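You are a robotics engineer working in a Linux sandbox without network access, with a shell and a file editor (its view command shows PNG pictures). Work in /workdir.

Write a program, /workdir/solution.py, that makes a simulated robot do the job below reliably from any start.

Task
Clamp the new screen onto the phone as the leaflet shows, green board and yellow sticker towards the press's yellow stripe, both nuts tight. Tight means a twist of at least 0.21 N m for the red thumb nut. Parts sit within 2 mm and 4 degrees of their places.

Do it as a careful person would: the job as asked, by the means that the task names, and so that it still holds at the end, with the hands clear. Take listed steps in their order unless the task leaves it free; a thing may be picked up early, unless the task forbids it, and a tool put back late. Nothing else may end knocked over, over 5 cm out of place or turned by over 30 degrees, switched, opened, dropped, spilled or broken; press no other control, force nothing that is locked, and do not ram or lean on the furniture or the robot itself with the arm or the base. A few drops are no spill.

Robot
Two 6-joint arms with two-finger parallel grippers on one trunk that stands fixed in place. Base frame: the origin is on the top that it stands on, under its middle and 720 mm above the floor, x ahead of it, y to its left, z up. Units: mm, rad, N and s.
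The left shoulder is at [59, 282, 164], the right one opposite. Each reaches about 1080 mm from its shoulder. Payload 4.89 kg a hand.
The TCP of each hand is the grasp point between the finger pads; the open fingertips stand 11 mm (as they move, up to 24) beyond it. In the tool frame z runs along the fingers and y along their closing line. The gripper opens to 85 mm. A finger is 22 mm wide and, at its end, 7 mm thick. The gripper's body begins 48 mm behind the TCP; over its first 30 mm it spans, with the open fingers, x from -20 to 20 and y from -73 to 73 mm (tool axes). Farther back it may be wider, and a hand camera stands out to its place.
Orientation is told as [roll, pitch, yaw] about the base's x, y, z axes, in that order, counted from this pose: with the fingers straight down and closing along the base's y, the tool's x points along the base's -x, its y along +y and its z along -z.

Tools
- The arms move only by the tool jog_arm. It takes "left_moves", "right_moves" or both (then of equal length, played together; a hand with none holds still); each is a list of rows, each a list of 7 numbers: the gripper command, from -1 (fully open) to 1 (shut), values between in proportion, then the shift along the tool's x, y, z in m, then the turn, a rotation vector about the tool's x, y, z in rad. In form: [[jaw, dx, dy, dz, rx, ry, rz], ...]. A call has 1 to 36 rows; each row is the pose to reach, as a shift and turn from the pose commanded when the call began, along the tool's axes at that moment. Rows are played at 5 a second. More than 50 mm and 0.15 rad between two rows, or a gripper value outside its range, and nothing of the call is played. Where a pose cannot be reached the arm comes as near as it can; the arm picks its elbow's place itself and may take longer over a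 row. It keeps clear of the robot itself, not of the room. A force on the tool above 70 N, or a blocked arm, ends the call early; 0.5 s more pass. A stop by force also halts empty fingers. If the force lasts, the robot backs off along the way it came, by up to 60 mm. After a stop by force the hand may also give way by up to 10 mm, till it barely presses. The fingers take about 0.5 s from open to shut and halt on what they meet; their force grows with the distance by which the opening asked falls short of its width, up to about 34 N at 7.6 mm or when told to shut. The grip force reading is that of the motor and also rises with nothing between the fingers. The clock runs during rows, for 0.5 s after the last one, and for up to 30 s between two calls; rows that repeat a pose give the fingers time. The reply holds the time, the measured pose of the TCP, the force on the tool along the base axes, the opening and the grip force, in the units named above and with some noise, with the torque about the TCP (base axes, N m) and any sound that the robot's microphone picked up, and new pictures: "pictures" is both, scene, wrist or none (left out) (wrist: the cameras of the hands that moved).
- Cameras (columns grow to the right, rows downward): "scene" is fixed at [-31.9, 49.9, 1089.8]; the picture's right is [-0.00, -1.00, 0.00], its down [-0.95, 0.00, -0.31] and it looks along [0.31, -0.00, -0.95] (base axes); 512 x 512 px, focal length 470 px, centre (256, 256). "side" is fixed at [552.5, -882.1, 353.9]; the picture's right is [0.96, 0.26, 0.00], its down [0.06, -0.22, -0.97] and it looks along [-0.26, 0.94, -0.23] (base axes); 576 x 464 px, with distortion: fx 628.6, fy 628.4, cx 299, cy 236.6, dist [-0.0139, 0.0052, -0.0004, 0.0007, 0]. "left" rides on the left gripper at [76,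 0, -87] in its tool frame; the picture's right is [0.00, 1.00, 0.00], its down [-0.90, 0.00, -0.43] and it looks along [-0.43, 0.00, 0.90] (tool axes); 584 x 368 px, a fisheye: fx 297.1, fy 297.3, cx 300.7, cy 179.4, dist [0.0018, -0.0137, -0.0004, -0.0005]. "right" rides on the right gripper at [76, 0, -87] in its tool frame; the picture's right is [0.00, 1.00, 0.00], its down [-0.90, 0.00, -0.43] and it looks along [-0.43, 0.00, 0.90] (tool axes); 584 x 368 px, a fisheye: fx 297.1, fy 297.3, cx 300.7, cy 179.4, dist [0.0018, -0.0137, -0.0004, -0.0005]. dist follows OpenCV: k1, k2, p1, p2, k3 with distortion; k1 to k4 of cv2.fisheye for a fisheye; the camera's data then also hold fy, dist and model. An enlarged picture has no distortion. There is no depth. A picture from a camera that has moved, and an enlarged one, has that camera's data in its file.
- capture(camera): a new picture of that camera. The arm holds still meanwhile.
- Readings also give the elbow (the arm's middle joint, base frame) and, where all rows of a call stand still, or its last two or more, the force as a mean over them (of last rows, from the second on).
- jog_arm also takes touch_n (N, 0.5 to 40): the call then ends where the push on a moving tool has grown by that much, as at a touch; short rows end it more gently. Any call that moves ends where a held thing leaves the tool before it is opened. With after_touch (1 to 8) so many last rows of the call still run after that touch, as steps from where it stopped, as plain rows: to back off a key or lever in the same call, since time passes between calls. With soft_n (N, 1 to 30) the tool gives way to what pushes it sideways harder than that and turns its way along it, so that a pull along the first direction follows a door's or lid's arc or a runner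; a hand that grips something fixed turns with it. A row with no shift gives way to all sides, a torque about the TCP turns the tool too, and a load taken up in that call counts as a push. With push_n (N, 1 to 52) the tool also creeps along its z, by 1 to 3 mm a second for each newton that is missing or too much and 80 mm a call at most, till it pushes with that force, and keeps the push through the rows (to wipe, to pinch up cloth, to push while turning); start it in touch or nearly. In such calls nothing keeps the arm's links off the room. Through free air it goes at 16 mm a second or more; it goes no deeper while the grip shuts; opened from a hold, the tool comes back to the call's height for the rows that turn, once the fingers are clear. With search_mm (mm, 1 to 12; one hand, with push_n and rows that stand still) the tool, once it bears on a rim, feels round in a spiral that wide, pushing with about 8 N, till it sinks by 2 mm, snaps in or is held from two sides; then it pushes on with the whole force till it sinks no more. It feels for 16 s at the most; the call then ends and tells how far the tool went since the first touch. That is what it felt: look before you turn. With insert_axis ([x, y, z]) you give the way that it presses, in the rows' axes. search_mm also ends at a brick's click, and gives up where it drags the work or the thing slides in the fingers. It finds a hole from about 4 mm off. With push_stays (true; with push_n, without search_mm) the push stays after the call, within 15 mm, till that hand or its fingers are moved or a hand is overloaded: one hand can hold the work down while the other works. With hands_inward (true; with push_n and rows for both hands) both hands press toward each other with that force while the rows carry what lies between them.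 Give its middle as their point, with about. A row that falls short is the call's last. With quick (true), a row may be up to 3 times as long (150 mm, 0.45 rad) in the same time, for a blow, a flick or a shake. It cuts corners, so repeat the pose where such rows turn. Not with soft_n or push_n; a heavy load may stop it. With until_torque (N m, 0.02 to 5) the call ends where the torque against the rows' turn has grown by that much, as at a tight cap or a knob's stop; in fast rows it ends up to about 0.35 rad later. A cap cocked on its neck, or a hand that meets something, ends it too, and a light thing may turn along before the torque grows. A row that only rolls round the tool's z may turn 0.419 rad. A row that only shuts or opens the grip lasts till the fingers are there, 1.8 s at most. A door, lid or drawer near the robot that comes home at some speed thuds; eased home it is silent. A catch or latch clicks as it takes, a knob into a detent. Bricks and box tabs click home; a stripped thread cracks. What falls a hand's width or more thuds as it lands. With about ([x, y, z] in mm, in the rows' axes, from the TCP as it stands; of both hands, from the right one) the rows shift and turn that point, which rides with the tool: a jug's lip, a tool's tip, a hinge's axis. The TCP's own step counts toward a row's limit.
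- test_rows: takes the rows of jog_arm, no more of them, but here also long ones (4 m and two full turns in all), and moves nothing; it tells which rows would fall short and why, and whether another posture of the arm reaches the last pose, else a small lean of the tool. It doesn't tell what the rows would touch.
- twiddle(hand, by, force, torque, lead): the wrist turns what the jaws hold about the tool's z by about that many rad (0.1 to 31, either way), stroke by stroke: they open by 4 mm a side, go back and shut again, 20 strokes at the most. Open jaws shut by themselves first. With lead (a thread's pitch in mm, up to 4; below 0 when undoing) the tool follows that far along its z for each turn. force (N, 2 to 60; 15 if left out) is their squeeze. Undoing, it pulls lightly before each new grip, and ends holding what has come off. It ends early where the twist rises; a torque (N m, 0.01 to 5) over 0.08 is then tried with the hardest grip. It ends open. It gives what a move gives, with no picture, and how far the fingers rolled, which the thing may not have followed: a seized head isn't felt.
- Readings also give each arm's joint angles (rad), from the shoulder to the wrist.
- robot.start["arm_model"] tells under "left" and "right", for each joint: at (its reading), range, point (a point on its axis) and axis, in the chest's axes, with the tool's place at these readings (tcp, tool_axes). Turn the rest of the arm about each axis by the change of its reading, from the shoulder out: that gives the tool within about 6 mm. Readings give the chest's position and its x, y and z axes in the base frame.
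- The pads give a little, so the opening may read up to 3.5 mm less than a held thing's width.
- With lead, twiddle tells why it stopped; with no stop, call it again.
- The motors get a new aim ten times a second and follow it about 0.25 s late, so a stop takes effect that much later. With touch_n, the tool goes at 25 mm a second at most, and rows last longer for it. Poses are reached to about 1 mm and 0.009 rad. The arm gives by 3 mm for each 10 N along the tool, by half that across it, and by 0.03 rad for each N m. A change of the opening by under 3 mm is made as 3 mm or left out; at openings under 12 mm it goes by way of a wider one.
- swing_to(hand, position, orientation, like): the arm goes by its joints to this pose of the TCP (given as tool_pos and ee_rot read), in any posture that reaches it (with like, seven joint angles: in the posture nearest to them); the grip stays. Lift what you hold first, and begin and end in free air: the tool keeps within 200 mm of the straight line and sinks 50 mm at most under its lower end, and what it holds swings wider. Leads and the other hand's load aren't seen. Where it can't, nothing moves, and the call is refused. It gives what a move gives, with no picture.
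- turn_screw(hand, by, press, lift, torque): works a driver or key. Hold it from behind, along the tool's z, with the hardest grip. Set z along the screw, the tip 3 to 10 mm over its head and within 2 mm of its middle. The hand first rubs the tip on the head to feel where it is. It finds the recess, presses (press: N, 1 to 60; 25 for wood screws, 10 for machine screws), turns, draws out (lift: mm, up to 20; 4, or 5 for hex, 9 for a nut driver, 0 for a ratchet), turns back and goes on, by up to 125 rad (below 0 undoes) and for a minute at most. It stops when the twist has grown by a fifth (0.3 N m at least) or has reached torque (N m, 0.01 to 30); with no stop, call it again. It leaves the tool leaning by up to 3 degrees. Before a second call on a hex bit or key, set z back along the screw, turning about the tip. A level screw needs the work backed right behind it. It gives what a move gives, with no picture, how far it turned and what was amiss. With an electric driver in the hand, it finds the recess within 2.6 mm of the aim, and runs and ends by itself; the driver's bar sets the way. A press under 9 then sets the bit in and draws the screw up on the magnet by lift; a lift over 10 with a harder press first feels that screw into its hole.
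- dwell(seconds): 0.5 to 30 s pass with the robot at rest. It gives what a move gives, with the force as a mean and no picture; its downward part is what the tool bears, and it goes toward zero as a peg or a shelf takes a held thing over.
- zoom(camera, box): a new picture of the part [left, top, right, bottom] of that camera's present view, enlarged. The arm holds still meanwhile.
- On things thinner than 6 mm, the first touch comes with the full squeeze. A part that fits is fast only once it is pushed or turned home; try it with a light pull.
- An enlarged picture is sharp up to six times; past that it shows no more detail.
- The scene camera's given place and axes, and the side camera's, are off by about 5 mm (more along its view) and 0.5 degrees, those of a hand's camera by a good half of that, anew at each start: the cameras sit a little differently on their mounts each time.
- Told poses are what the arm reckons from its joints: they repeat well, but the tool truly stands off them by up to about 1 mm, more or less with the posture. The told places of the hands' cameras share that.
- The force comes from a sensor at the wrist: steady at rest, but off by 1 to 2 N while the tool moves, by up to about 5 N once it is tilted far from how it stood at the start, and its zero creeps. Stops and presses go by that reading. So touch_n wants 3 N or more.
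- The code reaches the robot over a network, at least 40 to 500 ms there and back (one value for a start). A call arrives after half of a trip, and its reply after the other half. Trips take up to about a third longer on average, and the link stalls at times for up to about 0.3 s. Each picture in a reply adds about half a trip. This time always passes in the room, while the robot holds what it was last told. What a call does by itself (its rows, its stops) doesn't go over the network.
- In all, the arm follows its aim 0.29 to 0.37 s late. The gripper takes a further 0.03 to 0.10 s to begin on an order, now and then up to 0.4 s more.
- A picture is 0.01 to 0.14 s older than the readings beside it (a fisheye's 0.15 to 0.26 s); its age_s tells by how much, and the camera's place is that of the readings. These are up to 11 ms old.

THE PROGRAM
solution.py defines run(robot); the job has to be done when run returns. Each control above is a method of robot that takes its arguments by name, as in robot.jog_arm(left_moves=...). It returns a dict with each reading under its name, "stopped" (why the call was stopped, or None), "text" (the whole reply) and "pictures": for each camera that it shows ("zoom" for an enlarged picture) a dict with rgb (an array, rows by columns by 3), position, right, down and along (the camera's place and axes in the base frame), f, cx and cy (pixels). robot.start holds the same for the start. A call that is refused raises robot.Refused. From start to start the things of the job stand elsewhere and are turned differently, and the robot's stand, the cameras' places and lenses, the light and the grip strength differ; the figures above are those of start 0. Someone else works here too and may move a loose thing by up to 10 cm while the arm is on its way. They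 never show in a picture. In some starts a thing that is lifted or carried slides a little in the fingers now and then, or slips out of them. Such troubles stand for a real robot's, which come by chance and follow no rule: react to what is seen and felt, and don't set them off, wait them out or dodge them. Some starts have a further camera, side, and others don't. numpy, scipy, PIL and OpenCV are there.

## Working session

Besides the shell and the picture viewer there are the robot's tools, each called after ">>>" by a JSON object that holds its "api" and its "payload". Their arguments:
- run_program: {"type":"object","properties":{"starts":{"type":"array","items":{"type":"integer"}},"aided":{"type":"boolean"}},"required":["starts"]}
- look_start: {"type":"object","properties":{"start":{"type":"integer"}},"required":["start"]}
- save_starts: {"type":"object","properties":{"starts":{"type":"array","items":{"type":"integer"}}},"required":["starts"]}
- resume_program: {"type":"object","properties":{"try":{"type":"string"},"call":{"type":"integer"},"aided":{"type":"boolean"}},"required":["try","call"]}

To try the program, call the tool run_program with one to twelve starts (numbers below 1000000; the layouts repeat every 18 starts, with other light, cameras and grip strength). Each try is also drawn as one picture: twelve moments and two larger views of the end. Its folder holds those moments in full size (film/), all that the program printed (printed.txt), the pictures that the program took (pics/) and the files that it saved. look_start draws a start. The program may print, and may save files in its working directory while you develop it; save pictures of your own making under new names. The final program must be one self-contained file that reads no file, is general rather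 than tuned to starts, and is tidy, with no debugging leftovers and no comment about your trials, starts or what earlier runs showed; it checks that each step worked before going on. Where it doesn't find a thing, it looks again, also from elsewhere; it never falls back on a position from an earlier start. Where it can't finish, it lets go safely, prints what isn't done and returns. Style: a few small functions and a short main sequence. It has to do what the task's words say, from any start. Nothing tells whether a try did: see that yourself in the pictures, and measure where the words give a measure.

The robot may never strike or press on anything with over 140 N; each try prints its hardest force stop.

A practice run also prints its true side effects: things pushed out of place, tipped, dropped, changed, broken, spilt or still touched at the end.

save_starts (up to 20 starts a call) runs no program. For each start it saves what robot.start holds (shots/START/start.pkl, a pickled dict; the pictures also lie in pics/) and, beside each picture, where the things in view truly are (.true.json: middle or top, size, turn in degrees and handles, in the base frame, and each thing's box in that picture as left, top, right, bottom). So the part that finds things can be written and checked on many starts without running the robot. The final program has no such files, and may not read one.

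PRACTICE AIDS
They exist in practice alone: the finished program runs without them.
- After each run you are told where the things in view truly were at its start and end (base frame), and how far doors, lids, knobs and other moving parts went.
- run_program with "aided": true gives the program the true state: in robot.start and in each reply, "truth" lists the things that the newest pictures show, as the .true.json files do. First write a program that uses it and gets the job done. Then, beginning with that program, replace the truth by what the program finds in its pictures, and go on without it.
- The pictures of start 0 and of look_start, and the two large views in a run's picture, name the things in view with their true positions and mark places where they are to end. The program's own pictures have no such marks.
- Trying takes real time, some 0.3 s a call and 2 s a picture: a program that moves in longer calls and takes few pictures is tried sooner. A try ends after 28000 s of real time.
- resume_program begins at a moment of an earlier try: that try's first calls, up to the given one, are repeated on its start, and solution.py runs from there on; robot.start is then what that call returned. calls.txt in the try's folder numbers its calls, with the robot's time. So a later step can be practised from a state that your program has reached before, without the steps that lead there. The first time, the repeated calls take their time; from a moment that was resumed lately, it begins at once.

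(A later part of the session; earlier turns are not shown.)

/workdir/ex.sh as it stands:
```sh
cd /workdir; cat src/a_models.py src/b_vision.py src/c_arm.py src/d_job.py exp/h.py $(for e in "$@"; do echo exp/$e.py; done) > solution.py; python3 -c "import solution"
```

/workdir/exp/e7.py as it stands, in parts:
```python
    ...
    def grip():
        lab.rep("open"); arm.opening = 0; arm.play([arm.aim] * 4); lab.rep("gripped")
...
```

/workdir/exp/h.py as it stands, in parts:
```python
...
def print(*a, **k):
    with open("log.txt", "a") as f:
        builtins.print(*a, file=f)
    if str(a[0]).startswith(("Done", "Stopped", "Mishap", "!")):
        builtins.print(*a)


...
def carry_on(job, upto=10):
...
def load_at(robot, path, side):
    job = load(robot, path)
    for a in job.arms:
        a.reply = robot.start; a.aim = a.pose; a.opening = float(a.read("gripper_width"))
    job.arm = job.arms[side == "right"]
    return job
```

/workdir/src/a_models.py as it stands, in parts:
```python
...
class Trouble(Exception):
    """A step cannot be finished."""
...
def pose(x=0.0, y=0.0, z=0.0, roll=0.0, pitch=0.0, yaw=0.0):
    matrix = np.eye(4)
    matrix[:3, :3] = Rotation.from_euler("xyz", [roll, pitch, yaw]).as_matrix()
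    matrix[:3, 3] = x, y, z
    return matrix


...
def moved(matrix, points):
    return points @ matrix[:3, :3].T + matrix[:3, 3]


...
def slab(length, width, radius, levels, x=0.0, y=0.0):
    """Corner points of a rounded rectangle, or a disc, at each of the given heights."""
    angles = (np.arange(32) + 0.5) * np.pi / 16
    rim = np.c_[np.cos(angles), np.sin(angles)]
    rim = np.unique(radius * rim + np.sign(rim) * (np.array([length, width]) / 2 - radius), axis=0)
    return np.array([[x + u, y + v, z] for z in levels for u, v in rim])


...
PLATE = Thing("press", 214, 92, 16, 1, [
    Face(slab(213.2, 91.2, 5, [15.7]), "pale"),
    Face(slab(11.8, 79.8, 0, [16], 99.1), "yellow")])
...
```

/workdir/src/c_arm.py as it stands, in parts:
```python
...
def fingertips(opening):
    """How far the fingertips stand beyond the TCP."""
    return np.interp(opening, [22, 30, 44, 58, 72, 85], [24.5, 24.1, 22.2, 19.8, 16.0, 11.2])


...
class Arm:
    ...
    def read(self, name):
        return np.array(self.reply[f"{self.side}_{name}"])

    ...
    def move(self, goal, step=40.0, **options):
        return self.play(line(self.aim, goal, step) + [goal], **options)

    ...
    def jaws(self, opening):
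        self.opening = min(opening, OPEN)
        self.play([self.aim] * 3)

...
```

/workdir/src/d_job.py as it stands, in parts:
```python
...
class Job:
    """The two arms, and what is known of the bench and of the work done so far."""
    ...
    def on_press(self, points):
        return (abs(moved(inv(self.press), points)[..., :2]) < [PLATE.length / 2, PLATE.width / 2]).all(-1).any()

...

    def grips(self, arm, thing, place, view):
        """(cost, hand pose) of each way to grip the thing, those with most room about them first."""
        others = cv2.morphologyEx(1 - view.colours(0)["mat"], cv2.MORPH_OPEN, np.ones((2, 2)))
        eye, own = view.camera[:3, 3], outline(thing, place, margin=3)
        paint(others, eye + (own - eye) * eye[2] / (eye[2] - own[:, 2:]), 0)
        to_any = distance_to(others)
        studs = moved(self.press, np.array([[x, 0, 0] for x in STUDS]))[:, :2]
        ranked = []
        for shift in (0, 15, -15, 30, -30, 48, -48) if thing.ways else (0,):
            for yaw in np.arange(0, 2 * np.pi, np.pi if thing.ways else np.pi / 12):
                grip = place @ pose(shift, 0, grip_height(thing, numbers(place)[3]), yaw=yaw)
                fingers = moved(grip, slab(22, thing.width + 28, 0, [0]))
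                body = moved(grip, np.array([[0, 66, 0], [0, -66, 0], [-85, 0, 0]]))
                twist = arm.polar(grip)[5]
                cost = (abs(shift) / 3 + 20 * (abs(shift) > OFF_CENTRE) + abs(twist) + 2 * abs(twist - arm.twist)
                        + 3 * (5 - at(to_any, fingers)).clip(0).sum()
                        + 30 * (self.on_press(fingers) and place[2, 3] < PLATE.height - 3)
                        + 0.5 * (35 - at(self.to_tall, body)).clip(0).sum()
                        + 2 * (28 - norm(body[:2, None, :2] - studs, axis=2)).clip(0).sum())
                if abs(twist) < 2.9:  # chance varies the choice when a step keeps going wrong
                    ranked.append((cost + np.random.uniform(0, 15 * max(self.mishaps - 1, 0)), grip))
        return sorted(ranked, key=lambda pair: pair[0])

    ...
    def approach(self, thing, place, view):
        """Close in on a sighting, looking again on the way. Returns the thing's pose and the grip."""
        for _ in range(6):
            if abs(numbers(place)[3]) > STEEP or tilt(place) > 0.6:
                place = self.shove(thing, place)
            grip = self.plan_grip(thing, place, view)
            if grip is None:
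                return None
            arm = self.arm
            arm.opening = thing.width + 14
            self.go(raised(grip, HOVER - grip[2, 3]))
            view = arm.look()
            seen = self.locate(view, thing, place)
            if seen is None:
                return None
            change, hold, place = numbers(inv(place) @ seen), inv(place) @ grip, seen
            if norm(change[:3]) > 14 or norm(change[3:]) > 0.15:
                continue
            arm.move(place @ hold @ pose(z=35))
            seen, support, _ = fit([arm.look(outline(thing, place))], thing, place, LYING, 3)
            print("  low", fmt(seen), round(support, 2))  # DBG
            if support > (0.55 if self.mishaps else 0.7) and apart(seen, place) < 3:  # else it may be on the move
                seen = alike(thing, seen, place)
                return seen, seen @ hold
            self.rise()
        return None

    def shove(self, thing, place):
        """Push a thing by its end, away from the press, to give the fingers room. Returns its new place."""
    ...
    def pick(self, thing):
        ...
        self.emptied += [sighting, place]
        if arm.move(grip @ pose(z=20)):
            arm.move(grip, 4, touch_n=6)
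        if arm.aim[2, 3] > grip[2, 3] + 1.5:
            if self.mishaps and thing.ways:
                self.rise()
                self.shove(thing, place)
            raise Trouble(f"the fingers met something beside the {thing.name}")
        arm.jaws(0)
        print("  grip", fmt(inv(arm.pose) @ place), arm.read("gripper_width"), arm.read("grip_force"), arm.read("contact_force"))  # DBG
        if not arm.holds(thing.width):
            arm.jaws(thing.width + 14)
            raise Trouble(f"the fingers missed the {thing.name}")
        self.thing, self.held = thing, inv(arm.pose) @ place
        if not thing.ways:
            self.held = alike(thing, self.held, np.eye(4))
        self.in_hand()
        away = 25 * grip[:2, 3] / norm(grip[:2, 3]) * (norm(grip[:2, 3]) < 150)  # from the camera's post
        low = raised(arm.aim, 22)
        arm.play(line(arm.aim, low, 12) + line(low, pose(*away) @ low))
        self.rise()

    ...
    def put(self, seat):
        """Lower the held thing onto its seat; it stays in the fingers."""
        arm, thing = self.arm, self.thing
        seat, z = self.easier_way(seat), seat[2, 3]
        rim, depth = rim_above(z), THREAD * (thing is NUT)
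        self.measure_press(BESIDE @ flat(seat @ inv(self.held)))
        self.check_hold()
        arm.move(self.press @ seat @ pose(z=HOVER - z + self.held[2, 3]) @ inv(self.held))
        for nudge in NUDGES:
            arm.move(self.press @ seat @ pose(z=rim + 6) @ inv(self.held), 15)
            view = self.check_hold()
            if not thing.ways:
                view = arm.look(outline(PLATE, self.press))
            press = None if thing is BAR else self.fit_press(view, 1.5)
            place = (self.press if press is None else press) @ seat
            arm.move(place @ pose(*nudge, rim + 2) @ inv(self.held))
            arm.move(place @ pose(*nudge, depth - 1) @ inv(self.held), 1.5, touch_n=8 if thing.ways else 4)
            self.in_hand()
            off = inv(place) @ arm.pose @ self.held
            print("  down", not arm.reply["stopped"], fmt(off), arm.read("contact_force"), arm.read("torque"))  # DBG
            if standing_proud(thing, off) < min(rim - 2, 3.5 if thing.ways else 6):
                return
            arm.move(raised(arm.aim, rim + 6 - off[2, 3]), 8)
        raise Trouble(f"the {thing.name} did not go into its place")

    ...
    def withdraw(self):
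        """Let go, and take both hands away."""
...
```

```bash
cd /workdir && cp -r src src_old67 && python3 - <<'E'
p='src/d_job.py'; s=open(p).read()
def rep(a,b):
    global s
    assert s.count(a)==1,(s.count(a),a)
    s=s.replace(a,b)
rep('''                        + 30 * (self.on_press(fingers) and place[2, 3] < PLATE.height - 3)
''','''                        + 60 * self.plate_in_way(thing, grip)
''')
rep('''    def grips(self, arm, thing, place, view):''','''    def plate_in_way(self, thing, grip):
        """Whether a finger would stand on the press's plate in this grip."""
        tips = moved(grip, slab(22, thing.width + 28, 0, [-fingertips(thing.width)]))
        return self.on_press(tips[tips[:, 2] < PLATE.height - 1.5])

    def grips(self, arm, thing, place, view):''')
rep('''                continue
            arm.move(place @ hold @ pose(z=35))''','''                continue
            if self.mishaps and thing.ways and self.plate_in_way(thing, place @ hold):
                place = self.shove(thing, place)
                continue
            arm.move(place @ hold @ pose(z=35))''')
rep('''        arm.jaws(0)
        print("  grip",''','''        arm.jaws(thing.width - 9)  # fingers that shut on nothing would reach down into the mat
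        print("  grip",''')
rep('''            raise Trouble(f"the fingers missed the {thing.name}")
''','''            raise Trouble(f"the fingers missed the {thing.name}")
        arm.jaws(0)
''')
rep('''min(rim - 2, 3.5 if thing.ways else 6)''','''min(rim - 2, 5.5)''')
open(p,'w').write(s)
E
cat > exp/r.py <<'E'


_pick = Job.pick


def run(robot):
    job = load_at(robot, STATE, SIDE)
    job.arm.opening = 0
    first = [True]

    def pick(self, thing):
        if first:
            first.pop()
            raise Trouble("slipped")
        return _pick(self, thing)
    Job.pick = pick
    carry_on(job, UPTO)
    job.withdraw()
E
cat > exp/r63.py <<'E'
STATE, SIDE, UPTO = "/workdir/runs/067_start63/state_0.pkl", "right", 3
E
bash ex.sh r r63; sed -n 59,64p runs/067_start63/calls.txt; sed -n '/===== collar/,$p' runs/067_start67/log.txt | grep -B6 -A3 "TROUBLE" | cut -c1-170 | head -14
```

```text
59 210.6 s jog_arm
60 212.6 s jog_arm
61 218.2 s jog_arm
62 219.8 s jog_arm
63 221.4 s jog_arm
64 222.9 s jog_arm
  sighting [544.00 -182.00 0.00 | 0.00 0.00 0.00] 0.83
  plan right 2 0
  hover right [('[543.20 -180.94 -0.07 | -0.09 0.25 2.86]', 0.62), ('[543.25 -180.89 -0.15 | -0.13 0.12 -1.83]', 0.6), ('[543.31 -180.76 0.06 | -0.19 0.19 -5.99]', 0.59)]
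  low [543.07 -181.57 -0.04 | -0.20 0.20 0.60] 1.0
  KEY 388 jog_arm stopped in row 7 (right hand) the force on the tool changed by as much as was asked; the commanded pose now lies on the row's line, as far along as the 
Mishap: the fingers met something beside the collar.
  TROUBLE the fingers met something beside the collar stopped in row 7 (right hand): the force on the tool changed by as much as was asked; the commanded pose now lies on
  press [-0.02 0.15 -0.27 | -0.00 -0.04 -0.17] 0.93
  seated [15.26 0.12 -18.90 | 0.08 0.16 0.00] 0.22
  press [0.13 0.20 -0.34 | -0.02 -0.00 0.08] 0.92
```

>>> {"api": "resume_program", "payload": {"try": "067_start63", "call": 63}}

```text
start 63: the program crashed; ended at 383 s after 49 calls; force stops 0; side effects: none; picture: runs/068_start63/film.png
truly, at the start (base frame, mm): red press pad middle [101.0, 209.0, 3.0], turned 23.0 degrees; white phone body middle [350.0, 340.0, 4.0], turned 97.0 degrees; new phone screen middle [472.0, 125.0, 10.0], turned -92.0 degrees; blue press pad middle [136.0, -42.0, 3.0], turned -78.0 degrees; gold pressure bar middle [363.0, 105.0, 5.0], turned -89.0 degrees; white collar middle [240.0, -175.0, 5.0], turned 140.0 degrees; white collar middle [439.0, -176.0, 5.0], turned -164.0 degrees; red thumb nut middle [291.0, -186.0, 8.0], turned 85.0 degrees; red thumb nut middle [442.0, -112.0, 8.0], turned -128.0 degrees; screen press leaflet middle [628.0, 92.0, 133.0], turned -90.0 degrees; black thumb nut middle [423.0, -280.0, 8.0], turned -90.0 degrees; small white monitor middle [505.0, -385.0, 43.0], turned -90.0 degrees; screen rest middle [472.0, 125.0, 4.0], turned -92.0 degrees; black thumb nut middle [365.0, -280.0, 8.0], turned -90.0 degrees; short orange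 spacer middle [430.0, -357.0, 10.0], turned -90.0 degrees; monitor rest middle [505.0, -385.0, 9.0], turned -90.0 degrees
truly, at the end (base frame, mm): red press pad middle [272.0, 60.0, 19.0], turned -90.0 degrees; white phone body middle [350.0, 340.0, 4.0], turned 97.0 degrees; new phone screen middle [472.0, 125.0, 10.0], turned -92.0 degrees; blue press pad middle [136.0, -42.0, 3.0], turned -78.0 degrees; gold pressure bar middle [363.0, 104.0, 5.0], turned -89.0 degrees; white collar middle [240.0, -175.0, 5.0], turned 140.0 degrees; white collar middle [439.0, -176.0, 5.0], turned -164.0 degrees; red thumb nut middle [291.0, -186.0, 8.0], turned 85.0 degrees; red thumb nut middle [442.0, -112.0, 8.0], turned -128.0 degrees
Mishap: slipped.
Traceback (most recent call last):
  File "solution.py", line 1273, in run
    carry_on(job, UPTO)
    ~~~~~~~~^^^^^^^^^^^
  File "solution.py", line 1234, in carry_on
    job.install(thing, x, z)
    ~~~~~~~~~~~^^^^^^^^^^^^^
  File "solution.py", line 1210, in install
    return _install(self, *a, **k)
  File "solution.py", line 1003, in install
    self.pick(thing)
    ~~~~~~~~~^^^^^^^
  File "solution.py", line 1271, in pick
    return _pick(self, thing)
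  File "solution.py", line 835, in pick
    found = self.approach(thing, sighting, view)
  File "solution.py", line 789, in approach
    grip = self.plan_grip(thing, place, view)
  File "solution.py", line 776, in plan_grip
    self.use(arm)
    ~~~~~~~~^^^^^
  File "solution.py", line 587, in use
    self.go(arm.from_polar(*arm.polar(self.press)[:2], HIGH))
    ~~~~~~~^^^^^^^^^^^^^^^^^^^^^^^^^^^^^^^^^^^^^^^^^^^^^^^^^^
  File "solution.py", line 567, in go
    if all(arm.play(arm.route(stop, hub)) for stop in stops):
       ~~~^^^^^^^^^^^^^^^^^^^^^^^^^^^^^^^^^^^^^^^^^^^^^^^^^^
  File "solution.py", line 567, in <genexpr>
    if all(arm.play(arm.route(stop, hub)) for stop in stops):
           ~~~~~~~~^^^^^^^^^^^^^^^^^^^^^^
  File "solution.py", line 369, in play
    return all(self.arrived(self.robot.jog_arm(**self.rows(chunk), **options), chunk[-1]) for chunk in chunks)
  File "solution.py", line 369, in <genexpr>
    return all(self.arrived(self.robot.jog_arm(**self.rows(chunk), **options), chunk[-1]) for chunk in chunks)
                            ~~~~~~~~~~~~~~~~~~^^^^^^^^^^^^^^^^^^^^^^^^^^^^^^^
  File "solution.py", line 1164, in call
    reply = getattr(self._robot, name)(**kw)
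Refused: -1.0047058823529413 is not a number from -1 to 1
```

```bash
cd /workdir && sed -i 's/a.opening = float(a.read("gripper_width"))/a.opening = min(85.0, float(a.read("gripper_width")))/' exp/h.py && grep -v "KEY\|  press " runs/068_start63/log.txt | cut -c1-150 | head -24; bash ex.sh
```

```text
===== red pad 221.4
saved 0 at call 49
Mishap: slipped.
  TROUBLE slipped None
  sighting [354.00 52.00 0.00 | 0.00 0.00 85.00] 0.66
  plan right 104 15
  hover right [('[352.47 50.73 10.78 | -0.52 0.40 86.49]', 0.93), ('[352.47 50.74 10.31 | -0.24 -0.04 86.50]', 0.93), ('[352.46 50.73 10.71 | -0.14 0.
  hook [-0.31 -0.34 0.52 | -0.23 -0.11 -0.16] [-0.8 -1.   2.5]
  pulled [0.29 -129.35 0.52 | -0.00 -0.11 -0.27] [-0.7  2.5  3.7]
  plan right 64 0
  hover right [('[345.79 -61.69 0.30 | 0.00 -0.03 86.09]', 0.92), ('[345.79 -61.69 0.30 | -0.03 -0.04 86.09]', 0.92), ('[345.80 -61.69 0.31 | -0.20 0.
  low [345.44 -61.32 0.42 | 0.12 0.35 86.07] 0.89
  grip [-0.25 -0.17 -21.98 | 0.12 -0.05 -0.05] 56.0 24.8 [-0.8 -1.   3.8]
  in hand [0.19 -0.12 -22.26 | 0.11 -0.26 -0.04] 0.8 55.6 
  in hand [-0.57 -0.09 -21.96 | 0.10 -0.45 0.02] 0.86 55.6 
  in hand [-0.56 -0.10 -21.93 | 0.10 -0.43 -0.01] 0.81 55.6 
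  in hand [0.33 -0.09 -22.55 | 0.03 -0.38 -0.02] 0.79 55.6 
  down True [0.90 -0.59 -0.51 | 0.05 0.03 0.22] [-0.3 -0.7  2.9] [ 0.09 -0.01  0.03]
  seated [0.93 -0.31 0.12 | 0.01 0.60 0.20] 0.88
===== phone body 352.0
saved 1 at call 93
  sighting [350.00 338.00 0.00 | 0.00 0.00 -85.00] 0.69
```

>>> {"api": "run_program", "payload": {"starts": [76,77,78,79,80,81,82,83,84,85,86,87]}}

```text
start 76: the program ran to its end; ended at 1140 s after 549 calls; force stops 0; side effects: none; picture: runs/069_start76/film.png
truly, at the start (base frame, mm): red press pad middle [76.0, 137.0, 3.0], turned -51.0 degrees; white phone body middle [367.0, 285.0, 4.0], turned -67.0 degrees; new phone screen middle [423.0, -19.0, 10.0], turned -89.0 degrees; blue press pad middle [107.0, -113.0, 3.0], turned -86.0 degrees; gold pressure bar middle [342.0, 161.0, 5.0], turned 178.0 degrees; white collar middle [371.0, 92.0, 5.0], turned 42.0 degrees; white collar middle [319.0, 73.0, 5.0], turned 157.0 degrees; red thumb nut middle [414.0, -214.0, 8.0], turned 76.0 degrees; red thumb nut middle [353.0, -158.0, 8.0], turned 17.0 degrees; screen press leaflet middle [575.0, -16.0, 133.0], turned -93.0 degrees; small white monitor middle [455.0, -435.0, 43.0], turned -90.0 degrees; black thumb nut middle [373.0, -330.0, 8.0], turned -90.0 degrees; black thumb nut middle [315.0, -330.0, 8.0], turned -90.0 degrees; monitor rest middle [455.0, -435.0, 9.0], turned -90.0 degrees; short orange spacer middle [380.0, -407.0, 10.0], turned -90.0 degrees; long black spacer middle [380.0, -475.0, 28.0], turned -90.0 degrees
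truly, at the end (base frame, mm): red press pad middle [219.0, 9.0, 19.0], turned -91.0 degrees; white phone body middle [219.0, 10.0, 26.0], turned -91.0 degrees; new phone screen middle [218.0, 10.0, 30.0], turned -92.0 degrees; blue press pad middle [218.0, 9.0, 35.0], turned -92.0 degrees; gold pressure bar middle [218.0, 9.0, 43.0], turned 88.0 degrees; white collar middle [220.0, 95.0, 52.0], turned -170.0 degrees; white collar middle [216.0, -76.0, 52.0], turned -129.0 degrees; red thumb nut middle [216.0, -77.0, 64.0], turned -45.0 degrees; red thumb nut middle [220.0, 95.0, 64.0], turned -26.0 degrees
Done: the screen is clamped and both nuts are tight.

start 77: the program ran to its end; ended at 1582 s after 550 calls; force stops 4, the hardest at 79 N; side effects: none; picture: runs/069_start77/film.png
truly, at the start (base frame, mm): red press pad middle [101.0, 166.0, 3.0], turned -79.0 degrees; white phone body middle [276.0, 273.0, 4.0], turned 94.0 degrees; new phone screen middle [465.0, 82.0, 10.0], turned -89.0 degrees; blue press pad middle [96.0, -140.0, 3.0], turned 51.0 degrees; gold pressure bar middle [382.0, 198.0, 5.0], turned -87.0 degrees; white collar middle [437.0, -107.0, 5.0], turned -117.0 degrees; white collar middle [325.0, -216.0, 5.0], turned -153.0 degrees; red thumb nut middle [361.0, -59.0, 8.0], turned 80.0 degrees; red thumb nut middle [368.0, 52.0, 8.0], turned 159.0 degrees; screen press leaflet middle [614.0, -3.0, 133.0], turned -92.0 degrees; black thumb nut middle [423.0, -280.0, 8.0], turned -90.0 degrees; small white monitor middle [505.0, -385.0, 43.0], turned -90.0 degrees; black thumb nut middle [365.0, -280.0, 8.0], turned -90.0 degrees; short orange spacer middle [430.0, -357.0, 10.0], turned -90.0 degrees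; monitor rest middle [505.0, -385.0, 9.0], turned -90.0 degrees; gold board clamp middle [305.0, -280.0, 4.0], turned -90.0 degrees
truly, at the end (base frame, mm): red press pad middle [101.0, 166.0, 3.0], turned -79.0 degrees; white phone body middle [334.0, 135.0, 18.0], turned -86.0 degrees; new phone screen middle [465.0, 82.0, 10.0], turned -89.0 degrees; blue press pad middle [96.0, -140.0, 3.0], turned 51.0 degrees; gold pressure bar middle [382.0, 198.0, 5.0], turned -86.0 degrees; white collar middle [437.0, -107.0, 5.0], turned -117.0 degrees; white collar middle [325.0, -216.0, 5.0], turned -153.0 degrees; red thumb nut middle [361.0, -59.0, 8.0], turned 80.0 degrees; red thumb nut middle [368.0, 52.0, 8.0], turned 159.0 degrees
Mishap: the red pad does not show in the fingers as it should.
Mishap: the red pad does not show in the fingers as it should.
Mishap: the red pad did not go into its place.
Mishap: the red pad was not found.
Mishap: the red pad was not found.
Mishap: the red pad was not found.
Mishap: the red pad was not found.
Mishap: the red pad was not found.
Stopped: the red pad could not be fitted. Not done: fit the red pad, fit the phone body, fit the screen, fit the blue pad, fit the pressure bar, fit the collar, fit the collar, fit the thumb nut, fit the thumb nut, tighten the nuts.

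start 78: the program ran to its end; ended at 1073 s after 572 calls; force stops 0; side effects: none; picture: runs/069_start78/film.png
truly, at the start (base frame, mm): red press pad middle [174.0, 305.0, 3.0], turned 120.0 degrees; white phone body middle [94.0, -58.0, 4.0], turned 84.0 degrees; new phone screen middle [358.0, -91.0, 10.0], turned -95.0 degrees; blue press pad middle [161.0, -192.0, 3.0], turned 22.0 degrees; gold pressure bar middle [350.0, 218.0, 5.0], turned -152.0 degrees; white collar middle [144.0, 138.0, 5.0], turned 122.0 degrees; white collar middle [25.0, -199.0, 5.0], turned -74.0 degrees; red thumb nut middle [279.0, -145.0, 8.0], turned -124.0 degrees; red thumb nut middle [429.0, -20.0, 8.0], turned -16.0 degrees; screen press leaflet middle [571.0, -28.0, 133.0], turned -91.0 degrees; screen rest middle [358.0, -91.0, 4.0], turned -95.0 degrees; black thumb nut middle [373.0, -330.0, 8.0], turned -90.0 degrees; small white monitor middle [455.0, -435.0, 43.0], turned -90.0 degrees; black thumb nut middle [315.0, -330.0, 8.0], turned -90.0 degrees; monitor rest middle [455.0, -435.0, 9.0], turned -90.0 degrees; short orange spacer middle [380.0, -407.0, 10.0], turned -90.0 degrees
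truly, at the end (base frame, mm): red press pad middle [220.0, 10.0, 19.0], turned 91.0 degrees; white phone body middle [220.0, 10.0, 26.0], turned -90.0 degrees; new phone screen middle [220.0, 11.0, 30.0], turned -90.0 degrees; blue press pad middle [220.0, 10.0, 35.0], turned 90.0 degrees; gold pressure bar middle [220.0, 11.0, 43.0], turned 90.0 degrees; white collar middle [220.0, 96.0, 52.0], turned -72.0 degrees; white collar middle [220.0, -75.0, 52.0], turned -164.0 degrees; red thumb nut middle [221.0, -76.0, 64.0], turned 84.0 degrees; red thumb nut middle [219.0, 96.0, 64.0], turned 39.0 degrees
Mishap: the red pad needs a better grip.
Done: the screen is clamped and both nuts are tight.

start 79: the program ran to its end; ended at 919 s after 508 calls; force stops 0; side effects: none; picture: runs/069_start79/film.png
truly, at the start (base frame, mm): red press pad middle [245.0, 274.0, 3.0], turned -60.0 degrees; white phone body middle [162.0, 69.0, 4.0], turned 79.0 degrees; new phone screen middle [460.0, 63.0, 10.0], turned -87.0 degrees; blue press pad middle [266.0, -162.0, 3.0], turned 109.0 degrees; gold pressure bar middle [361.0, -20.0, 5.0], turned -89.0 degrees; white collar middle [426.0, -91.0, 5.0], turned 88.0 degrees; white collar middle [44.0, -114.0, 5.0], turned -26.0 degrees; red thumb nut middle [365.0, -167.0, 8.0], turned 46.0 degrees; red thumb nut middle [441.0, -170.0, 8.0], turned -167.0 degrees; screen press leaflet middle [613.0, 69.0, 133.0], turned -92.0 degrees; black thumb nut middle [423.0, -280.0, 8.0], turned -90.0 degrees; small white monitor middle [505.0, -385.0, 43.0], turned -90.0 degrees; black thumb nut middle [365.0, -280.0, 8.0], turned -90.0 degrees; short orange spacer middle [430.0, -357.0, 10.0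], turned -90.0 degrees; monitor rest middle [505.0, -385.0, 9.0], turned -90.0 degrees; long black spacer middle [430.0, -425.0, 28.0], turned -90.0 degrees
truly, at the end (base frame, mm): red press pad middle [262.0, 61.0, 19.0], turned -92.0 degrees; white phone body middle [262.0, 61.0, 26.0], turned -92.0 degrees; new phone screen middle [262.0, 61.0, 30.0], turned -92.0 degrees; blue press pad middle [262.0, 61.0, 35.0], turned 88.0 degrees; gold pressure bar middle [262.0, 61.0, 43.0], turned -92.0 degrees; white collar middle [259.0, -24.0, 52.0], turned -49.0 degrees; white collar middle [266.0, 147.0, 52.0], turned 120.0 degrees; red thumb nut middle [265.0, 147.0, 64.0], turned 158.0 degrees; red thumb nut middle [259.0, -25.0, 64.0], turned -123.0 degrees
Done: the screen is clamped and both nuts are tight.

start 80: the program ran to its end; ended at 1004 s after 508 calls; force stops 0; side effects: none; picture: runs/069_start80/film.png
truly, at the start (base frame, mm): red press pad middle [89.0, 177.0, 3.0], turned 127.0 degrees; white phone body middle [274.0, 265.0, 4.0], turned 93.0 degrees; new phone screen middle [452.0, 97.0, 10.0], turned -92.0 degrees; blue press pad middle [271.0, -158.0, 3.0], turned -82.0 degrees; gold pressure bar middle [375.0, 59.0, 5.0], turned -93.0 degrees; white collar middle [173.0, -140.0, 5.0], turned -40.0 degrees; white collar middle [91.0, 39.0, 5.0], turned -71.0 degrees; red thumb nut middle [487.0, -245.0, 8.0], turned 162.0 degrees; red thumb nut middle [347.0, -159.0, 8.0], turned 32.0 degrees; screen press leaflet middle [605.0, 55.0, 133.0], turned -89.0 degrees; black thumb nut middle [423.0, -280.0, 8.0], turned -90.0 degrees; black thumb nut middle [365.0, -280.0, 8.0], turned -90.0 degrees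; small white monitor middle [505.0, -385.0, 43.0], turned -90.0 degrees; keypad mobile leaflet middle [509.0, 790.0, 133.0], turned -90.0 degrees; short orange spacer middle [430.0, -357.0, 10.0], turned -90.0 degrees; monitor rest middle [505.0, -385.0, 9.0], turned -90.0 degrees
truly, at the end (base frame, mm): red press pad middle [271.0, 59.0, 19.0], turned 90.0 degrees; white phone body middle [271.0, 60.0, 26.0], turned -90.0 degrees; new phone screen middle [271.0, 60.0, 30.0], turned -90.0 degrees; blue press pad middle [271.0, 59.0, 35.0], turned -90.0 degrees; gold pressure bar middle [271.0, 60.0, 43.0], turned -90.0 degrees; white collar middle [272.0, 145.0, 52.0], turned -25.0 degrees; white collar middle [270.0, -26.0, 52.0], turned 94.0 degrees; red thumb nut middle [271.0, 145.0, 64.0], turned -158.0 degrees; red thumb nut middle [270.0, -27.0, 64.0], turned 82.0 degrees
Mishap: the right arm stopped in row 17 (right hand): the held thing left the tool; the commanded pose is now the measured one.
Done: the screen is clamped and both nuts are tight.

start 81: the program ran to its end; ended at 1391 s after 584 calls; force stops 0; side effects: none; picture: runs/069_start81/film.png
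truly, at the start (base frame, mm): red press pad middle [101.0, 209.0, 3.0], turned 23.0 degrees; white phone body middle [350.0, 340.0, 4.0], turned 97.0 degrees; new phone screen middle [472.0, 125.0, 10.0], turned -92.0 degrees; blue press pad middle [136.0, -42.0, 3.0], turned -78.0 degrees; gold pressure bar middle [363.0, 105.0, 5.0], turned -89.0 degrees; white collar middle [240.0, -175.0, 5.0], turned 140.0 degrees; white collar middle [439.0, -176.0, 5.0], turned -164.0 degrees; red thumb nut middle [291.0, -186.0, 8.0], turned 85.0 degrees; red thumb nut middle [442.0, -112.0, 8.0], turned -128.0 degrees; screen press leaflet middle [628.0, 92.0, 133.0], turned -90.0 degrees; screen rest middle [472.0, 125.0, 4.0], turned -92.0 degrees; small white monitor middle [505.0, -385.0, 43.0], turned -90.0 degrees; black thumb nut middle [423.0, -280.0, 8.0], turned -90.0 degrees; black thumb nut middle [365.0, -280.0, 8.0], turned -90.0 degrees; short orange spacer middle [430.0, -357.0, 10.0], turned -90.0 degrees; monitor rest middle [505.0, -385.0, 9.0], turned -90.0 degrees
truly, at the end (base frame, mm): red press pad middle [271.0, 59.0, 19.0], turned -90.0 degrees; white phone body middle [271.0, 59.0, 26.0], turned -91.0 degrees; new phone screen middle [271.0, 59.0, 30.0], turned -90.0 degrees; blue press pad middle [271.0, 59.0, 35.0], turned -91.0 degrees; gold pressure bar middle [270.0, 59.0, 43.0], turned -91.0 degrees; white collar middle [272.0, 145.0, 52.0], turned -159.0 degrees; white collar middle [270.0, -26.0, 52.0], turned 62.0 degrees; red thumb nut middle [271.0, 145.0, 64.0], turned -118.0 degrees; red thumb nut middle [270.0, -27.0, 64.0], turned -51.0 degrees
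Mishap: the right arm stopped in row 10 (right hand): the held thing left the tool; the commanded pose is now the measured one.
Mishap: the left arm stopped in row 8 (left hand): the held thing left the tool; the commanded pose is now the measured one.
Mishap: the blue pad is not in the fingers.
Done: the screen is clamped and both nuts are tight.

start 82: the program ran to its end; ended at 1044 s after 510 calls; force stops 0; side effects: none; picture: runs/069_start82/film.png
truly, at the start (base frame, mm): red press pad middle [215.0, 226.0, 3.0], turned 103.0 degrees; white phone body middle [387.0, 266.0, 4.0], turned 115.0 degrees; new phone screen middle [402.0, 114.0, 10.0], turned -86.0 degrees; blue press pad middle [277.0, -215.0, 3.0], turned 171.0 degrees; gold pressure bar middle [325.0, 10.0, 5.0], turned -90.0 degrees; white collar middle [417.0, -5.0, 5.0], turned -89.0 degrees; white collar middle [381.0, -117.0, 5.0], turned -101.0 degrees; red thumb nut middle [120.0, -197.0, 8.0], turned -167.0 degrees; red thumb nut middle [407.0, -276.0, 8.0], turned 80.0 degrees; screen press leaflet middle [565.0, 92.0, 133.0], turned -91.0 degrees; small white monitor middle [455.0, -435.0, 43.0], turned -90.0 degrees; monitor rest middle [455.0, -435.0, 9.0], turned -90.0 degrees; black thumb nut middle [373.0, -330.0, 8.0], turned -90.0 degrees; short orange spacer middle [380.0, -407.0, 10.0], turned -90.0 degrees; long black spacer middle [380.0, -475.0, 28.0], turned -90.0 degrees; black thumb nut middle [315.0, -330.0, 8.0], turned -90.0 degrees
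truly, at the end (base frame, mm): red press pad middle [221.0, 10.0, 19.0], turned 90.0 degrees; white phone body middle [221.0, 10.0, 26.0], turned -90.0 degrees; new phone screen middle [221.0, 10.0, 30.0], turned -90.0 degrees; blue press pad middle [221.0, 10.0, 35.0], turned -90.0 degrees; gold pressure bar middle [220.0, 10.0, 43.0], turned -90.0 degrees; white collar middle [221.0, 95.0, 52.0], turned -15.0 degrees; white collar middle [220.0, -76.0, 52.0], turned 110.0 degrees; red thumb nut middle [221.0, 96.0, 64.0], turned -43.0 degrees; red thumb nut middle [220.0, -76.0, 64.0], turned -54.0 degrees
Done: the screen is clamped and both nuts are tight.

start 83: the program ran to its end; ended at 1132 s after 527 calls; force stops 0; side effects: none; picture: runs/069_start83/film.png
truly, at the start (base frame, mm): red press pad middle [58.0, 215.0, 3.0], turned -20.0 degrees; white phone body middle [449.0, 332.0, 4.0], turned 0.0 degrees; new phone screen middle [468.0, 101.0, 10.0], turned -85.0 degrees; blue press pad middle [329.0, -191.0, 3.0], turned -7.0 degrees; gold pressure bar middle [381.0, 44.0, 5.0], turned -94.0 degrees; white collar middle [165.0, -52.0, 5.0], turned 156.0 degrees; white collar middle [197.0, -178.0, 5.0], turned -31.0 degrees; red thumb nut middle [169.0, 116.0, 8.0], turned -83.0 degrees; red thumb nut middle [361.0, -106.0, 8.0], turned -4.0 degrees; screen press leaflet middle [628.0, 73.0, 133.0], turned -88.0 degrees; small white monitor middle [505.0, -385.0, 43.0], turned -90.0 degrees; monitor rest middle [505.0, -385.0, 9.0], turned -90.0 degrees; short orange spacer middle [430.0, -357.0, 10.0], turned -90.0 degrees; black thumb nut middle [423.0, -280.0, 8.0], turned -90.0 degrees; long black spacer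 middle [430.0, -425.0, 28.0], turned -90.0 degrees; black thumb nut middle [365.0, -280.0, 8.0], turned -90.0 degrees
truly, at the end (base frame, mm): red press pad middle [271.0, 60.0, 19.0], turned -90.0 degrees; white phone body middle [271.0, 60.0, 26.0], turned -90.0 degrees; new phone screen middle [271.0, 60.0, 30.0], turned -91.0 degrees; blue press pad middle [271.0, 60.0, 35.0], turned 90.0 degrees; gold pressure bar middle [271.0, 60.0, 43.0], turned -90.0 degrees; white collar middle [271.0, -25.0, 52.0], turned 5.0 degrees; white collar middle [271.0, 146.0, 52.0], turned 112.0 degrees; red thumb nut middle [270.0, -26.0, 64.0], turned -176.0 degrees; red thumb nut middle [271.0, 146.0, 64.0], turned 12.0 degrees
Done: the screen is clamped and both nuts are tight.

start 84: the program ran to its end; ended at 1077 s after 518 calls; force stops 0; side effects: none; picture: runs/069_start84/film.png
truly, at the start (base frame, mm): red press pad middle [393.0, 331.0, 3.0], turned -90.0 degrees; white phone body middle [220.0, 395.0, 4.0], turned 129.0 degrees; new phone screen middle [468.0, 70.0, 10.0], turned -89.0 degrees; blue press pad middle [127.0, -105.0, 3.0], turned 164.0 degrees; gold pressure bar middle [378.0, 21.0, 5.0], turned -84.0 degrees; white collar middle [365.0, 195.0, 5.0], turned 28.0 degrees; white collar middle [337.0, -150.0, 5.0], turned 18.0 degrees; red thumb nut middle [175.0, 116.0, 8.0], turned -1.0 degrees; red thumb nut middle [466.0, -171.0, 8.0], turned 89.0 degrees; small white monitor middle [505.0, -385.0, 43.0], turned -90.0 degrees; screen press leaflet middle [623.0, -21.0, 133.0], turned -92.0 degrees; monitor rest middle [505.0, -385.0, 9.0], turned -90.0 degrees; black thumb nut middle [423.0, -280.0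, 8.0], turned -90.0 degrees; short orange spacer middle [430.0, -357.0, 10.0], turned -90.0 degrees; long black spacer middle [430.0, -425.0, 28.0], turned -90.0 degrees; black thumb nut middle [365.0, -280.0, 8.0], turned -90.0 degrees
truly, at the end (base frame, mm): red press pad middle [271.0, 59.0, 19.0], turned -90.0 degrees; white phone body middle [271.0, 60.0, 26.0], turned -90.0 degrees; new phone screen middle [271.0, 60.0, 30.0], turned -90.0 degrees; blue press pad middle [271.0, 60.0, 35.0], turned 89.0 degrees; gold pressure bar middle [271.0, 60.0, 43.0], turned -91.0 degrees; white collar middle [272.0, 146.0, 52.0], turned 132.0 degrees; white collar middle [271.0, -26.0, 52.0], turned -104.0 degrees; red thumb nut middle [270.0, -26.0, 64.0], turned -98.0 degrees; red thumb nut middle [271.0, 146.0, 64.0], turned 158.0 degrees
Done: the screen is clamped and both nuts are tight.

start 85: the program ran to its end; ended at 1103 s after 335 calls; force stops 2, the hardest at 70 N; side effects: none; picture: runs/069_start85/film.png
truly, at the start (base frame, mm): red press pad middle [153.0, 288.0, 3.0], turned 43.0 degrees; white phone body middle [331.0, 277.0, 4.0], turned 158.0 degrees; new phone screen middle [462.0, 60.0, 10.0], turned -90.0 degrees; blue press pad middle [148.0, -138.0, 3.0], turned 149.0 degrees; gold pressure bar middle [373.0, 10.0, 5.0], turned -97.0 degrees; white collar middle [544.0, -181.0, 5.0], turned -20.0 degrees; white collar middle [121.0, 66.0, 5.0], turned -35.0 degrees; red thumb nut middle [301.0, -142.0, 8.0], turned 93.0 degrees; red thumb nut middle [342.0, -210.0, 8.0], turned -129.0 degrees; small white monitor middle [505.0, -385.0, 43.0], turned -90.0 degrees; screen press leaflet middle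 [617.0, 68.0, 133.0], turned -94.0 degrees; monitor rest middle [505.0, -385.0, 9.0], turned -90.0 degrees; black thumb nut middle [423.0, -280.0, 8.0], turned -90.0 degrees; short orange spacer middle [430.0, -357.0, 10.0], turned -90.0 degrees; long black spacer middle [430.0, -425.0, 28.0], turned -90.0 degrees; black thumb nut middle [365.0, -280.0, 8.0], turned -90.0 degrees
truly, at the end (base frame, mm): red press pad middle [410.0, 139.0, 3.0], turned -3.0 degrees; white phone body middle [331.0, 277.0, 4.0], turned 158.0 degrees; new phone screen middle [463.0, 59.0, 10.0], turned -90.0 degrees; blue press pad middle [148.0, -138.0, 3.0], turned 149.0 degrees; gold pressure bar middle [373.0, 9.0, 5.0], turned -97.0 degrees; white collar middle [544.0, -181.0, 5.0], turned -20.0 degrees; white collar middle [121.0, 66.0, 5.0], turned -35.0 degrees; red thumb nut middle [301.0, -142.0, 8.0], turned 93.0 degrees; red thumb nut middle [342.0, -210.0, 8.0], turned -129.0 degrees
Mishap: the red pad needs a better grip.
Mishap: the red pad is not in the fingers.
Mishap: the fingers met something beside the red pad.
Mishap: the fingers met something beside the red pad.
Mishap: the fingers met something beside the red pad.
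Mishap: the fingers met something beside the red pad.
Mishap: the fingers met something beside the red pad.
Mishap: the fingers met something beside the red pad.
Stopped: the red pad could not be fitted. Not done: fit the red pad, fit the phone body, fit the screen, fit the blue pad, fit the pressure bar, fit the collar, fit the collar, fit the thumb nut, fit the thumb nut, tighten the nuts.

start 86: the program ran to its end; ended at 1124 s after 546 calls; force stops 0; side effects: none; picture: runs/069_start86/film.png
truly, at the start (base frame, mm): red press pad middle [204.0, 342.0, 3.0], turned -60.0 degrees; white phone body middle [372.0, 296.0, 4.0], turned 175.0 degrees; new phone screen middle [357.0, 64.0, 10.0], turned -80.0 degrees; blue press pad middle [13.0, -134.0, 3.0], turned 148.0 degrees; gold pressure bar middle [291.0, 185.0, 5.0], turned -6.0 degrees; white collar middle [331.0, -278.0, 5.0], turned -76.0 degrees; white collar middle [336.0, -64.0, 5.0], turned 85.0 degrees; red thumb nut middle [244.0, -174.0, 8.0], turned 142.0 degrees; red thumb nut middle [339.0, -201.0, 8.0], turned 172.0 degrees; screen press leaflet middle [579.0, -66.0, 133.0], turned -91.0 degrees; black thumb nut middle [373.0, -330.0, 8.0], turned -90.0 degrees; small white monitor middle [455.0, -435.0, 43.0], turned -90.0 degrees; black thumb nut middle [315.0, -330.0, 8.0], turned -90.0 degrees; monitor rest middle [455.0, -435.0, 9.0], turned -90.0 degrees; short orange spacer middle [380.0, -407.0, 10.0], turned -90.0 degrees; gold board clamp middle [255.0, -330.0, 4.0], turned -90.0 degrees
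truly, at the end (base frame, mm): red press pad middle [220.0, 9.0, 19.0], turned -91.0 degrees; white phone body middle [221.0, 9.0, 26.0], turned -91.0 degrees; new phone screen middle [220.0, 9.0, 30.0], turned -90.0 degrees; blue press pad middle [221.0, 10.0, 35.0], turned 89.0 degrees; gold pressure bar middle [220.0, 9.0, 43.0], turned -91.0 degrees; white collar middle [221.0, 95.0, 52.0], turned 14.0 degrees; white collar middle [220.0, -76.0, 52.0], turned -67.0 degrees; red thumb nut middle [221.0, 95.0, 64.0], turned -88.0 degrees; red thumb nut middle [220.0, -77.0, 64.0], turned -177.0 degrees
Mishap: the fingers met something beside the blue pad.
Done: the screen is clamped and both nuts are tight.

start 87: the program ran to its end; ended at 1175 s after 518 calls; force stops 0; side effects: none; picture: runs/069_start87/film.png
truly, at the start (base frame, mm): red press pad middle [210.0, 303.0, 3.0], turned -73.0 degrees; white phone body middle [381.0, 252.0, 4.0], turned -22.0 degrees; new phone screen middle [419.0, -8.0, 10.0], turned -96.0 degrees; blue press pad middle [147.0, -187.0, 3.0], turned 90.0 degrees; gold pressure bar middle [325.0, 61.0, 5.0], turned -91.0 degrees; white collar middle [136.0, 71.0, 5.0], turned -17.0 degrees; white collar middle [403.0, -213.0, 5.0], turned 106.0 degrees; red thumb nut middle [405.0, 100.0, 8.0], turned 127.0 degrees; red thumb nut middle [327.0, -115.0, 8.0], turned 65.0 degrees; screen press leaflet middle [574.0, 10.0, 133.0], turned -90.0 degrees; small white monitor middle [455.0, -435.0, 43.0], turned -90.0 degrees; black thumb nut middle [373.0, -330.0, 8.0], turned -90.0 degrees; monitor rest middle [455.0, -435.0, 9.0], turned -90.0 degrees; short orange spacer middle [380.0, -407.0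, 10.0], turned -90.0 degrees; long black spacer middle [380.0, -475.0, 28.0], turned -90.0 degrees; black thumb nut middle [315.0, -330.0, 8.0], turned -90.0 degrees
truly, at the end (base frame, mm): red press pad middle [219.0, 10.0, 19.0], turned -89.0 degrees; white phone body middle [219.0, 10.0, 26.0], turned -89.0 degrees; new phone screen middle [219.0, 10.0, 30.0], turned -89.0 degrees; blue press pad middle [219.0, 10.0, 35.0], turned 91.0 degrees; gold pressure bar middle [219.0, 10.0, 43.0], turned -89.0 degrees; white collar middle [221.0, -75.0, 52.0], turned 160.0 degrees; white collar middle [219.0, 96.0, 52.0], turned -178.0 degrees; red thumb nut middle [221.0, -76.0, 64.0], turned -69.0 degrees; red thumb nut middle [218.0, 96.0, 64.0], turned -145.0 degrees
Done: the screen is clamped and both nuts are tight.
```

```bash
cd /workdir; grep -v "KEY\|^Mishap\|  press \|seated" runs/069_start77/log.txt | cut -c1-150 | head -44
```

```text
  spot press []
  spot press [('[274.01 62.21 -8.95 | 0.08 0.02 89.66]', 0.84), ('[560.31 -167.85 211.27 | 33.34 23.02 171.60]', 0.41), ('[686.98 144.36 0.41 | -0.12 
cal left [269.64 61.06 -0.00 | -0.00 -0.03 89.90] 0.77 [-77.13 -0.97 88.99 | 154.55 -0.07 90.11]
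cal left [272.07 59.87 -0.00 | -0.07 -0.06 89.89] 0.82 [-79.08 0.38 89.33 | 154.68 -0.02 90.13]
cal left [272.23 59.91 0.00 | -0.09 -0.03 90.13] 0.83 [-79.07 0.25 89.42 | 154.70 0.02 90.33]
cal left [272.29 59.98 0.00 | -0.12 -0.05 90.07] 0.84 [-78.85 0.38 89.55 | 154.78 0.02 90.27]
  spot press [('[269.81 62.34 -2.24 | -0.04 -0.23 90.21]', 0.9), ('[668.75 -188.35 -3.78 | 0.05 -0.76 169.32]', 0.31), ('[492.60 154.81 0.32 | -7.40 -
cal right [273.79 61.80 -0.00 | -0.03 0.01 90.36] 0.88 [-76.51 -0.91 89.34 | 154.53 0.10 90.12]
cal right [271.87 59.96 -0.00 | -0.00 0.03 90.29] 0.86 [-74.87 -2.37 89.23 | 154.49 0.20 90.07]
cal right [271.89 60.29 -0.00 | 0.01 -0.08 89.88] 0.86 [-74.74 -2.10 89.44 | 154.62 0.08 89.67]
cal right [271.90 60.22 -0.00 | -0.03 -0.08 89.92] 0.84 [-74.66 -2.02 89.53 | 154.64 0.13 89.69]
===== red pad 147.0
saved 0 at call 44
  sighting [276.00 274.00 0.00 | 0.00 0.00 95.00] 0.34
  plan right 64 0
  hover right [('[275.94 273.03 4.04 | 0.04 0.45 93.57]', 0.98), ('[275.95 273.02 4.04 | 0.04 0.45 93.57]', 0.98)]
  low [275.93 273.48 2.90 | -0.03 0.34 93.65] 1.0
  grip [-0.12 -0.27 -21.20 | 0.37 -0.01 0.08] 58.1 23.6 [-0.2 -0.7  1.3]
  in hand [-0.05 0.04 -21.53 | 0.35 -0.04 -0.06] 0.87 58.1 
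  in hand [0.01 0.03 -21.73 | 0.37 -0.19 -0.02] 0.64 58.1 multi
  TROUBLE the red pad does not show in the fingers as it should None
  STOP 67 jog_arm stopped in row 7 (right hand): the held thing left the tool; the commanded pose is now the measured one
  sighting [344.00 -418.00 0.00 | 0.00 0.00 80.00] 0.26
  plan left 6 0
  hover left []
  sighting [160.00 38.00 0.00 | 0.00 0.00 95.00] 0.32
  plan left 70 -15
  hover left [('[161.94 19.29 4.16 | -3.47 -0.28 95.04]', 0.87), ('[161.79 20.75 4.48 | -3.40 0.94 95.03]', 0.67), ('[160.30 36.66 4.20 | -0.59 1.36 9
  plan left 61 0
  hover left [('[161.72 19.29 3.37 | 0.01 -0.31 94.99]', 0.99), ('[161.72 19.35 3.83 | -0.35 -0.58 94.99]', 0.98), ('[161.71 19.35 3.83 | -0.35 -0.58 
  low [162.04 18.76 2.65 | 0.01 -0.24 95.11] 1.0
  grip [-0.21 -0.09 -21.25 | 0.18 0.16 179.68] 58.1 23.4 [ 0.4 -0.4  0.7]
  in hand [0.12 -0.03 -21.98 | 0.21 0.27 179.94] 0.84 58.1 
  in hand [-0.61 0.01 -21.64 | 0.22 0.42 179.91] 0.69 58.1 multi
  in hand [4.39 -0.25 -61.56 | 0.37 0.04 179.79] 0.53 58.1 multi
  TROUBLE the red pad does not show in the fingers as it should None
  laid [245.80 -100.10 24.10 | 0.29 -0.11 0.17] [ 0.4 -0.4  1. ]
  sighting [210.00 -98.00 0.00 | 0.00 0.00 175.00] 0.32
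  plan right 66 0
  hover right [('[208.51 -100.45 4.83 | 0.07 -0.01 -179.77]', 0.57), ('[208.49 -100.44 4.85 | 0.06 0.01 -179.78]', 0.57)]
  low [209.06 -99.94 2.47 | -0.07 -0.32 -179.79] 0.58
  grip [-0.64 -0.53 -21.43 | 0.16 -0.04 -179.79] 58.1 25.0 [-0.5  0.3  1.1]
  in hand [-0.45 -0.02 -21.06 | 0.22 0.53 -179.91] 0.47 58.1 multi
  in hand [16.11 -0.01 -19.27 | 0.26 0.29 -179.95] 0.46 58.1 multi
```

```bash
cd /workdir && sed -n '/===== red/,$p' runs/069_start85/log.txt | grep -v "KEY\|^Mishap\|  press \|seated" | cut -c1-140 | head -52
```

```text
===== red pad 153.6
saved 0 at call 44
  sighting [152.00 290.00 0.00 | 0.00 0.00 45.00] 0.88
  plan right 37 -48
  hover right [('[152.71 288.14 0.40 | 0.10 0.68 42.44]', 0.99), ('[152.71 288.14 0.41 | 0.10 0.68 42.44]', 0.99), ('[152.71 288.14 0.41 | 0
  low [152.44 287.87 0.17 | -0.05 -0.01 42.58] 1.0
  grip [47.66 -0.65 -21.93 | -0.05 -0.01 0.01] 56.4 15.7 [ 0.2 -0.6  1.7]
  in hand [48.07 -0.10 -21.82 | -0.16 -0.11 -0.24] 0.85 56.0 
  in hand [48.30 -0.09 -22.07 | -0.17 -0.19 -0.21] 0.84 56.0 
  TROUBLE the red pad needs a better grip None
  STOP 102 jog_arm stopped in row 24 (right hand): the force on the tool passed its limit at 70 N (the readings are from after the stop); th
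  laid [362.10 180.20 28.50 | -0.29 -0.92 0.00] [-7.2 -6.7 59.9]
  STOP 103 jog_arm stopped in row 3 (right hand): the held thing left the tool; the commanded pose is now the measured one
  laid [458.50 180.20 29.60 | 0.00 0.17 -179.91] [ 0.4 -0.7  1.2]
  laid [170.60 91.20 23.70 | -0.11 0.11 90.18] [ 0.3 -0.3  0.9]
  sighting [408.00 156.00 0.00 | 0.00 0.00 0.00] 0.82
  plan left 29 30
  hover left [('[409.08 156.40 0.35 | -0.13 0.23 -0.69]', 1.0), ('[409.08 156.39 0.25 | -0.33 0.17 -0.69]', 1.0), ('[409.08 156.39 0.25 | -0
  low [409.59 156.94 0.48 | -0.13 0.10 -0.74] 1.0
  grip [-30.61 -0.01 -24.42 | 0.38 0.10 -0.05] 53.2 9.5 [0.  2.  9.4]
  TROUBLE the red pad is not in the fingers None
  STOP 142 jog_arm stopped in row 3 (left hand): the held thing left the tool; the commanded pose is now the measured one
  STOP 149 jog_arm stopped in row 24 (left hand): the force on the tool passed its limit at 70 N (the readings are from after the stop); the
  laid [170.40 129.20 23.40 | -0.23 0.17 -89.73] [ 0.7 -0.9  0.9]
  sighting [408.00 138.00 0.00 | 0.00 0.00 175.00] 0.71
  plan right 24 -15
  hover right [('[409.67 139.50 -0.01 | 0.63 -0.04 -2.91]', 0.85), ('[409.67 139.48 -0.02 | -0.06 -0.18 -2.93]', 0.85), ('[409.67 139.48 -0.
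  low [410.02 139.40 0.00 | -0.18 0.05 177.13] 0.83
  hook [0.13 -0.28 9.80 | 0.00 -0.17 0.30] [ 0.5 -0.7 -0.6]
  pulled [-0.86 -130.49 10.00 | 0.00 -0.17 0.30] [ 0.2  0.1 -0.1]
  TROUBLE the fingers met something beside the red pad None
  sighting [410.00 140.00 0.00 | 0.00 0.00 175.00] 0.66
  plan left 33 0
  hover left [('[409.75 138.97 0.34 | -0.15 0.19 -2.80]', 0.86), ('[409.75 138.97 0.34 | -0.16 0.19 -2.80]', 0.86), ('[409.77 138.96 0.20 | 
  low [409.97 139.58 0.22 | 0.26 -0.31 177.27] 0.83
  hook [0.73 -0.26 9.30 | 0.23 -0.11 -0.20] [ 0.2 -0.6 -0.1]
  pulled [0.51 130.18 9.00 | 0.17 -0.11 -0.08] [-0.1 -0.3 -0.7]
  TROUBLE the fingers met something beside the red pad None
  sighting [408.00 138.00 0.00 | 0.00 0.00 0.00] 0.72
  plan left 29 0
  hover left [('[409.91 139.37 0.20 | 0.05 -0.06 -2.74]', 0.84), ('[409.92 139.37 0.21 | 0.04 -0.07 -2.74]', 0.84), ('[409.90 139.38 0.11 | 
  low [409.70 139.06 0.32 | 0.17 -0.05 -2.73] 0.79
  hook [-0.25 -0.10 9.30 | -0.11 0.06 -0.20] [-0.5 -0.2 -0.5]
  pulled [-0.26 130.15 8.90 | -0.23 0.06 -0.20] [-0.8 -0.3  0. ]
  TROUBLE the fingers met something beside the red pad None
  sighting [408.00 140.00 0.00 | 0.00 0.00 0.00] 0.71
  plan left 49 0
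  hover left [('[409.98 139.56 0.25 | 0.09 -0.23 -2.79]', 0.84), ('[409.98 139.56 0.26 | 0.09 -0.24 -2.79]', 0.84), ('[409.98 139.56 0.28 | 
  low [409.81 139.24 0.49 | 0.19 -0.12 -2.74] 0.78
  hook [0.08 -0.59 9.30 | 0.11 0.29 0.15] [-0.3 -0.1 -0.7]
  pulled [0.08 128.86 9.20 | 0.11 0.29 0.15] [-0.1 -0.3 -0.2]
  TROUBLE the fingers met something beside the red pad None
```

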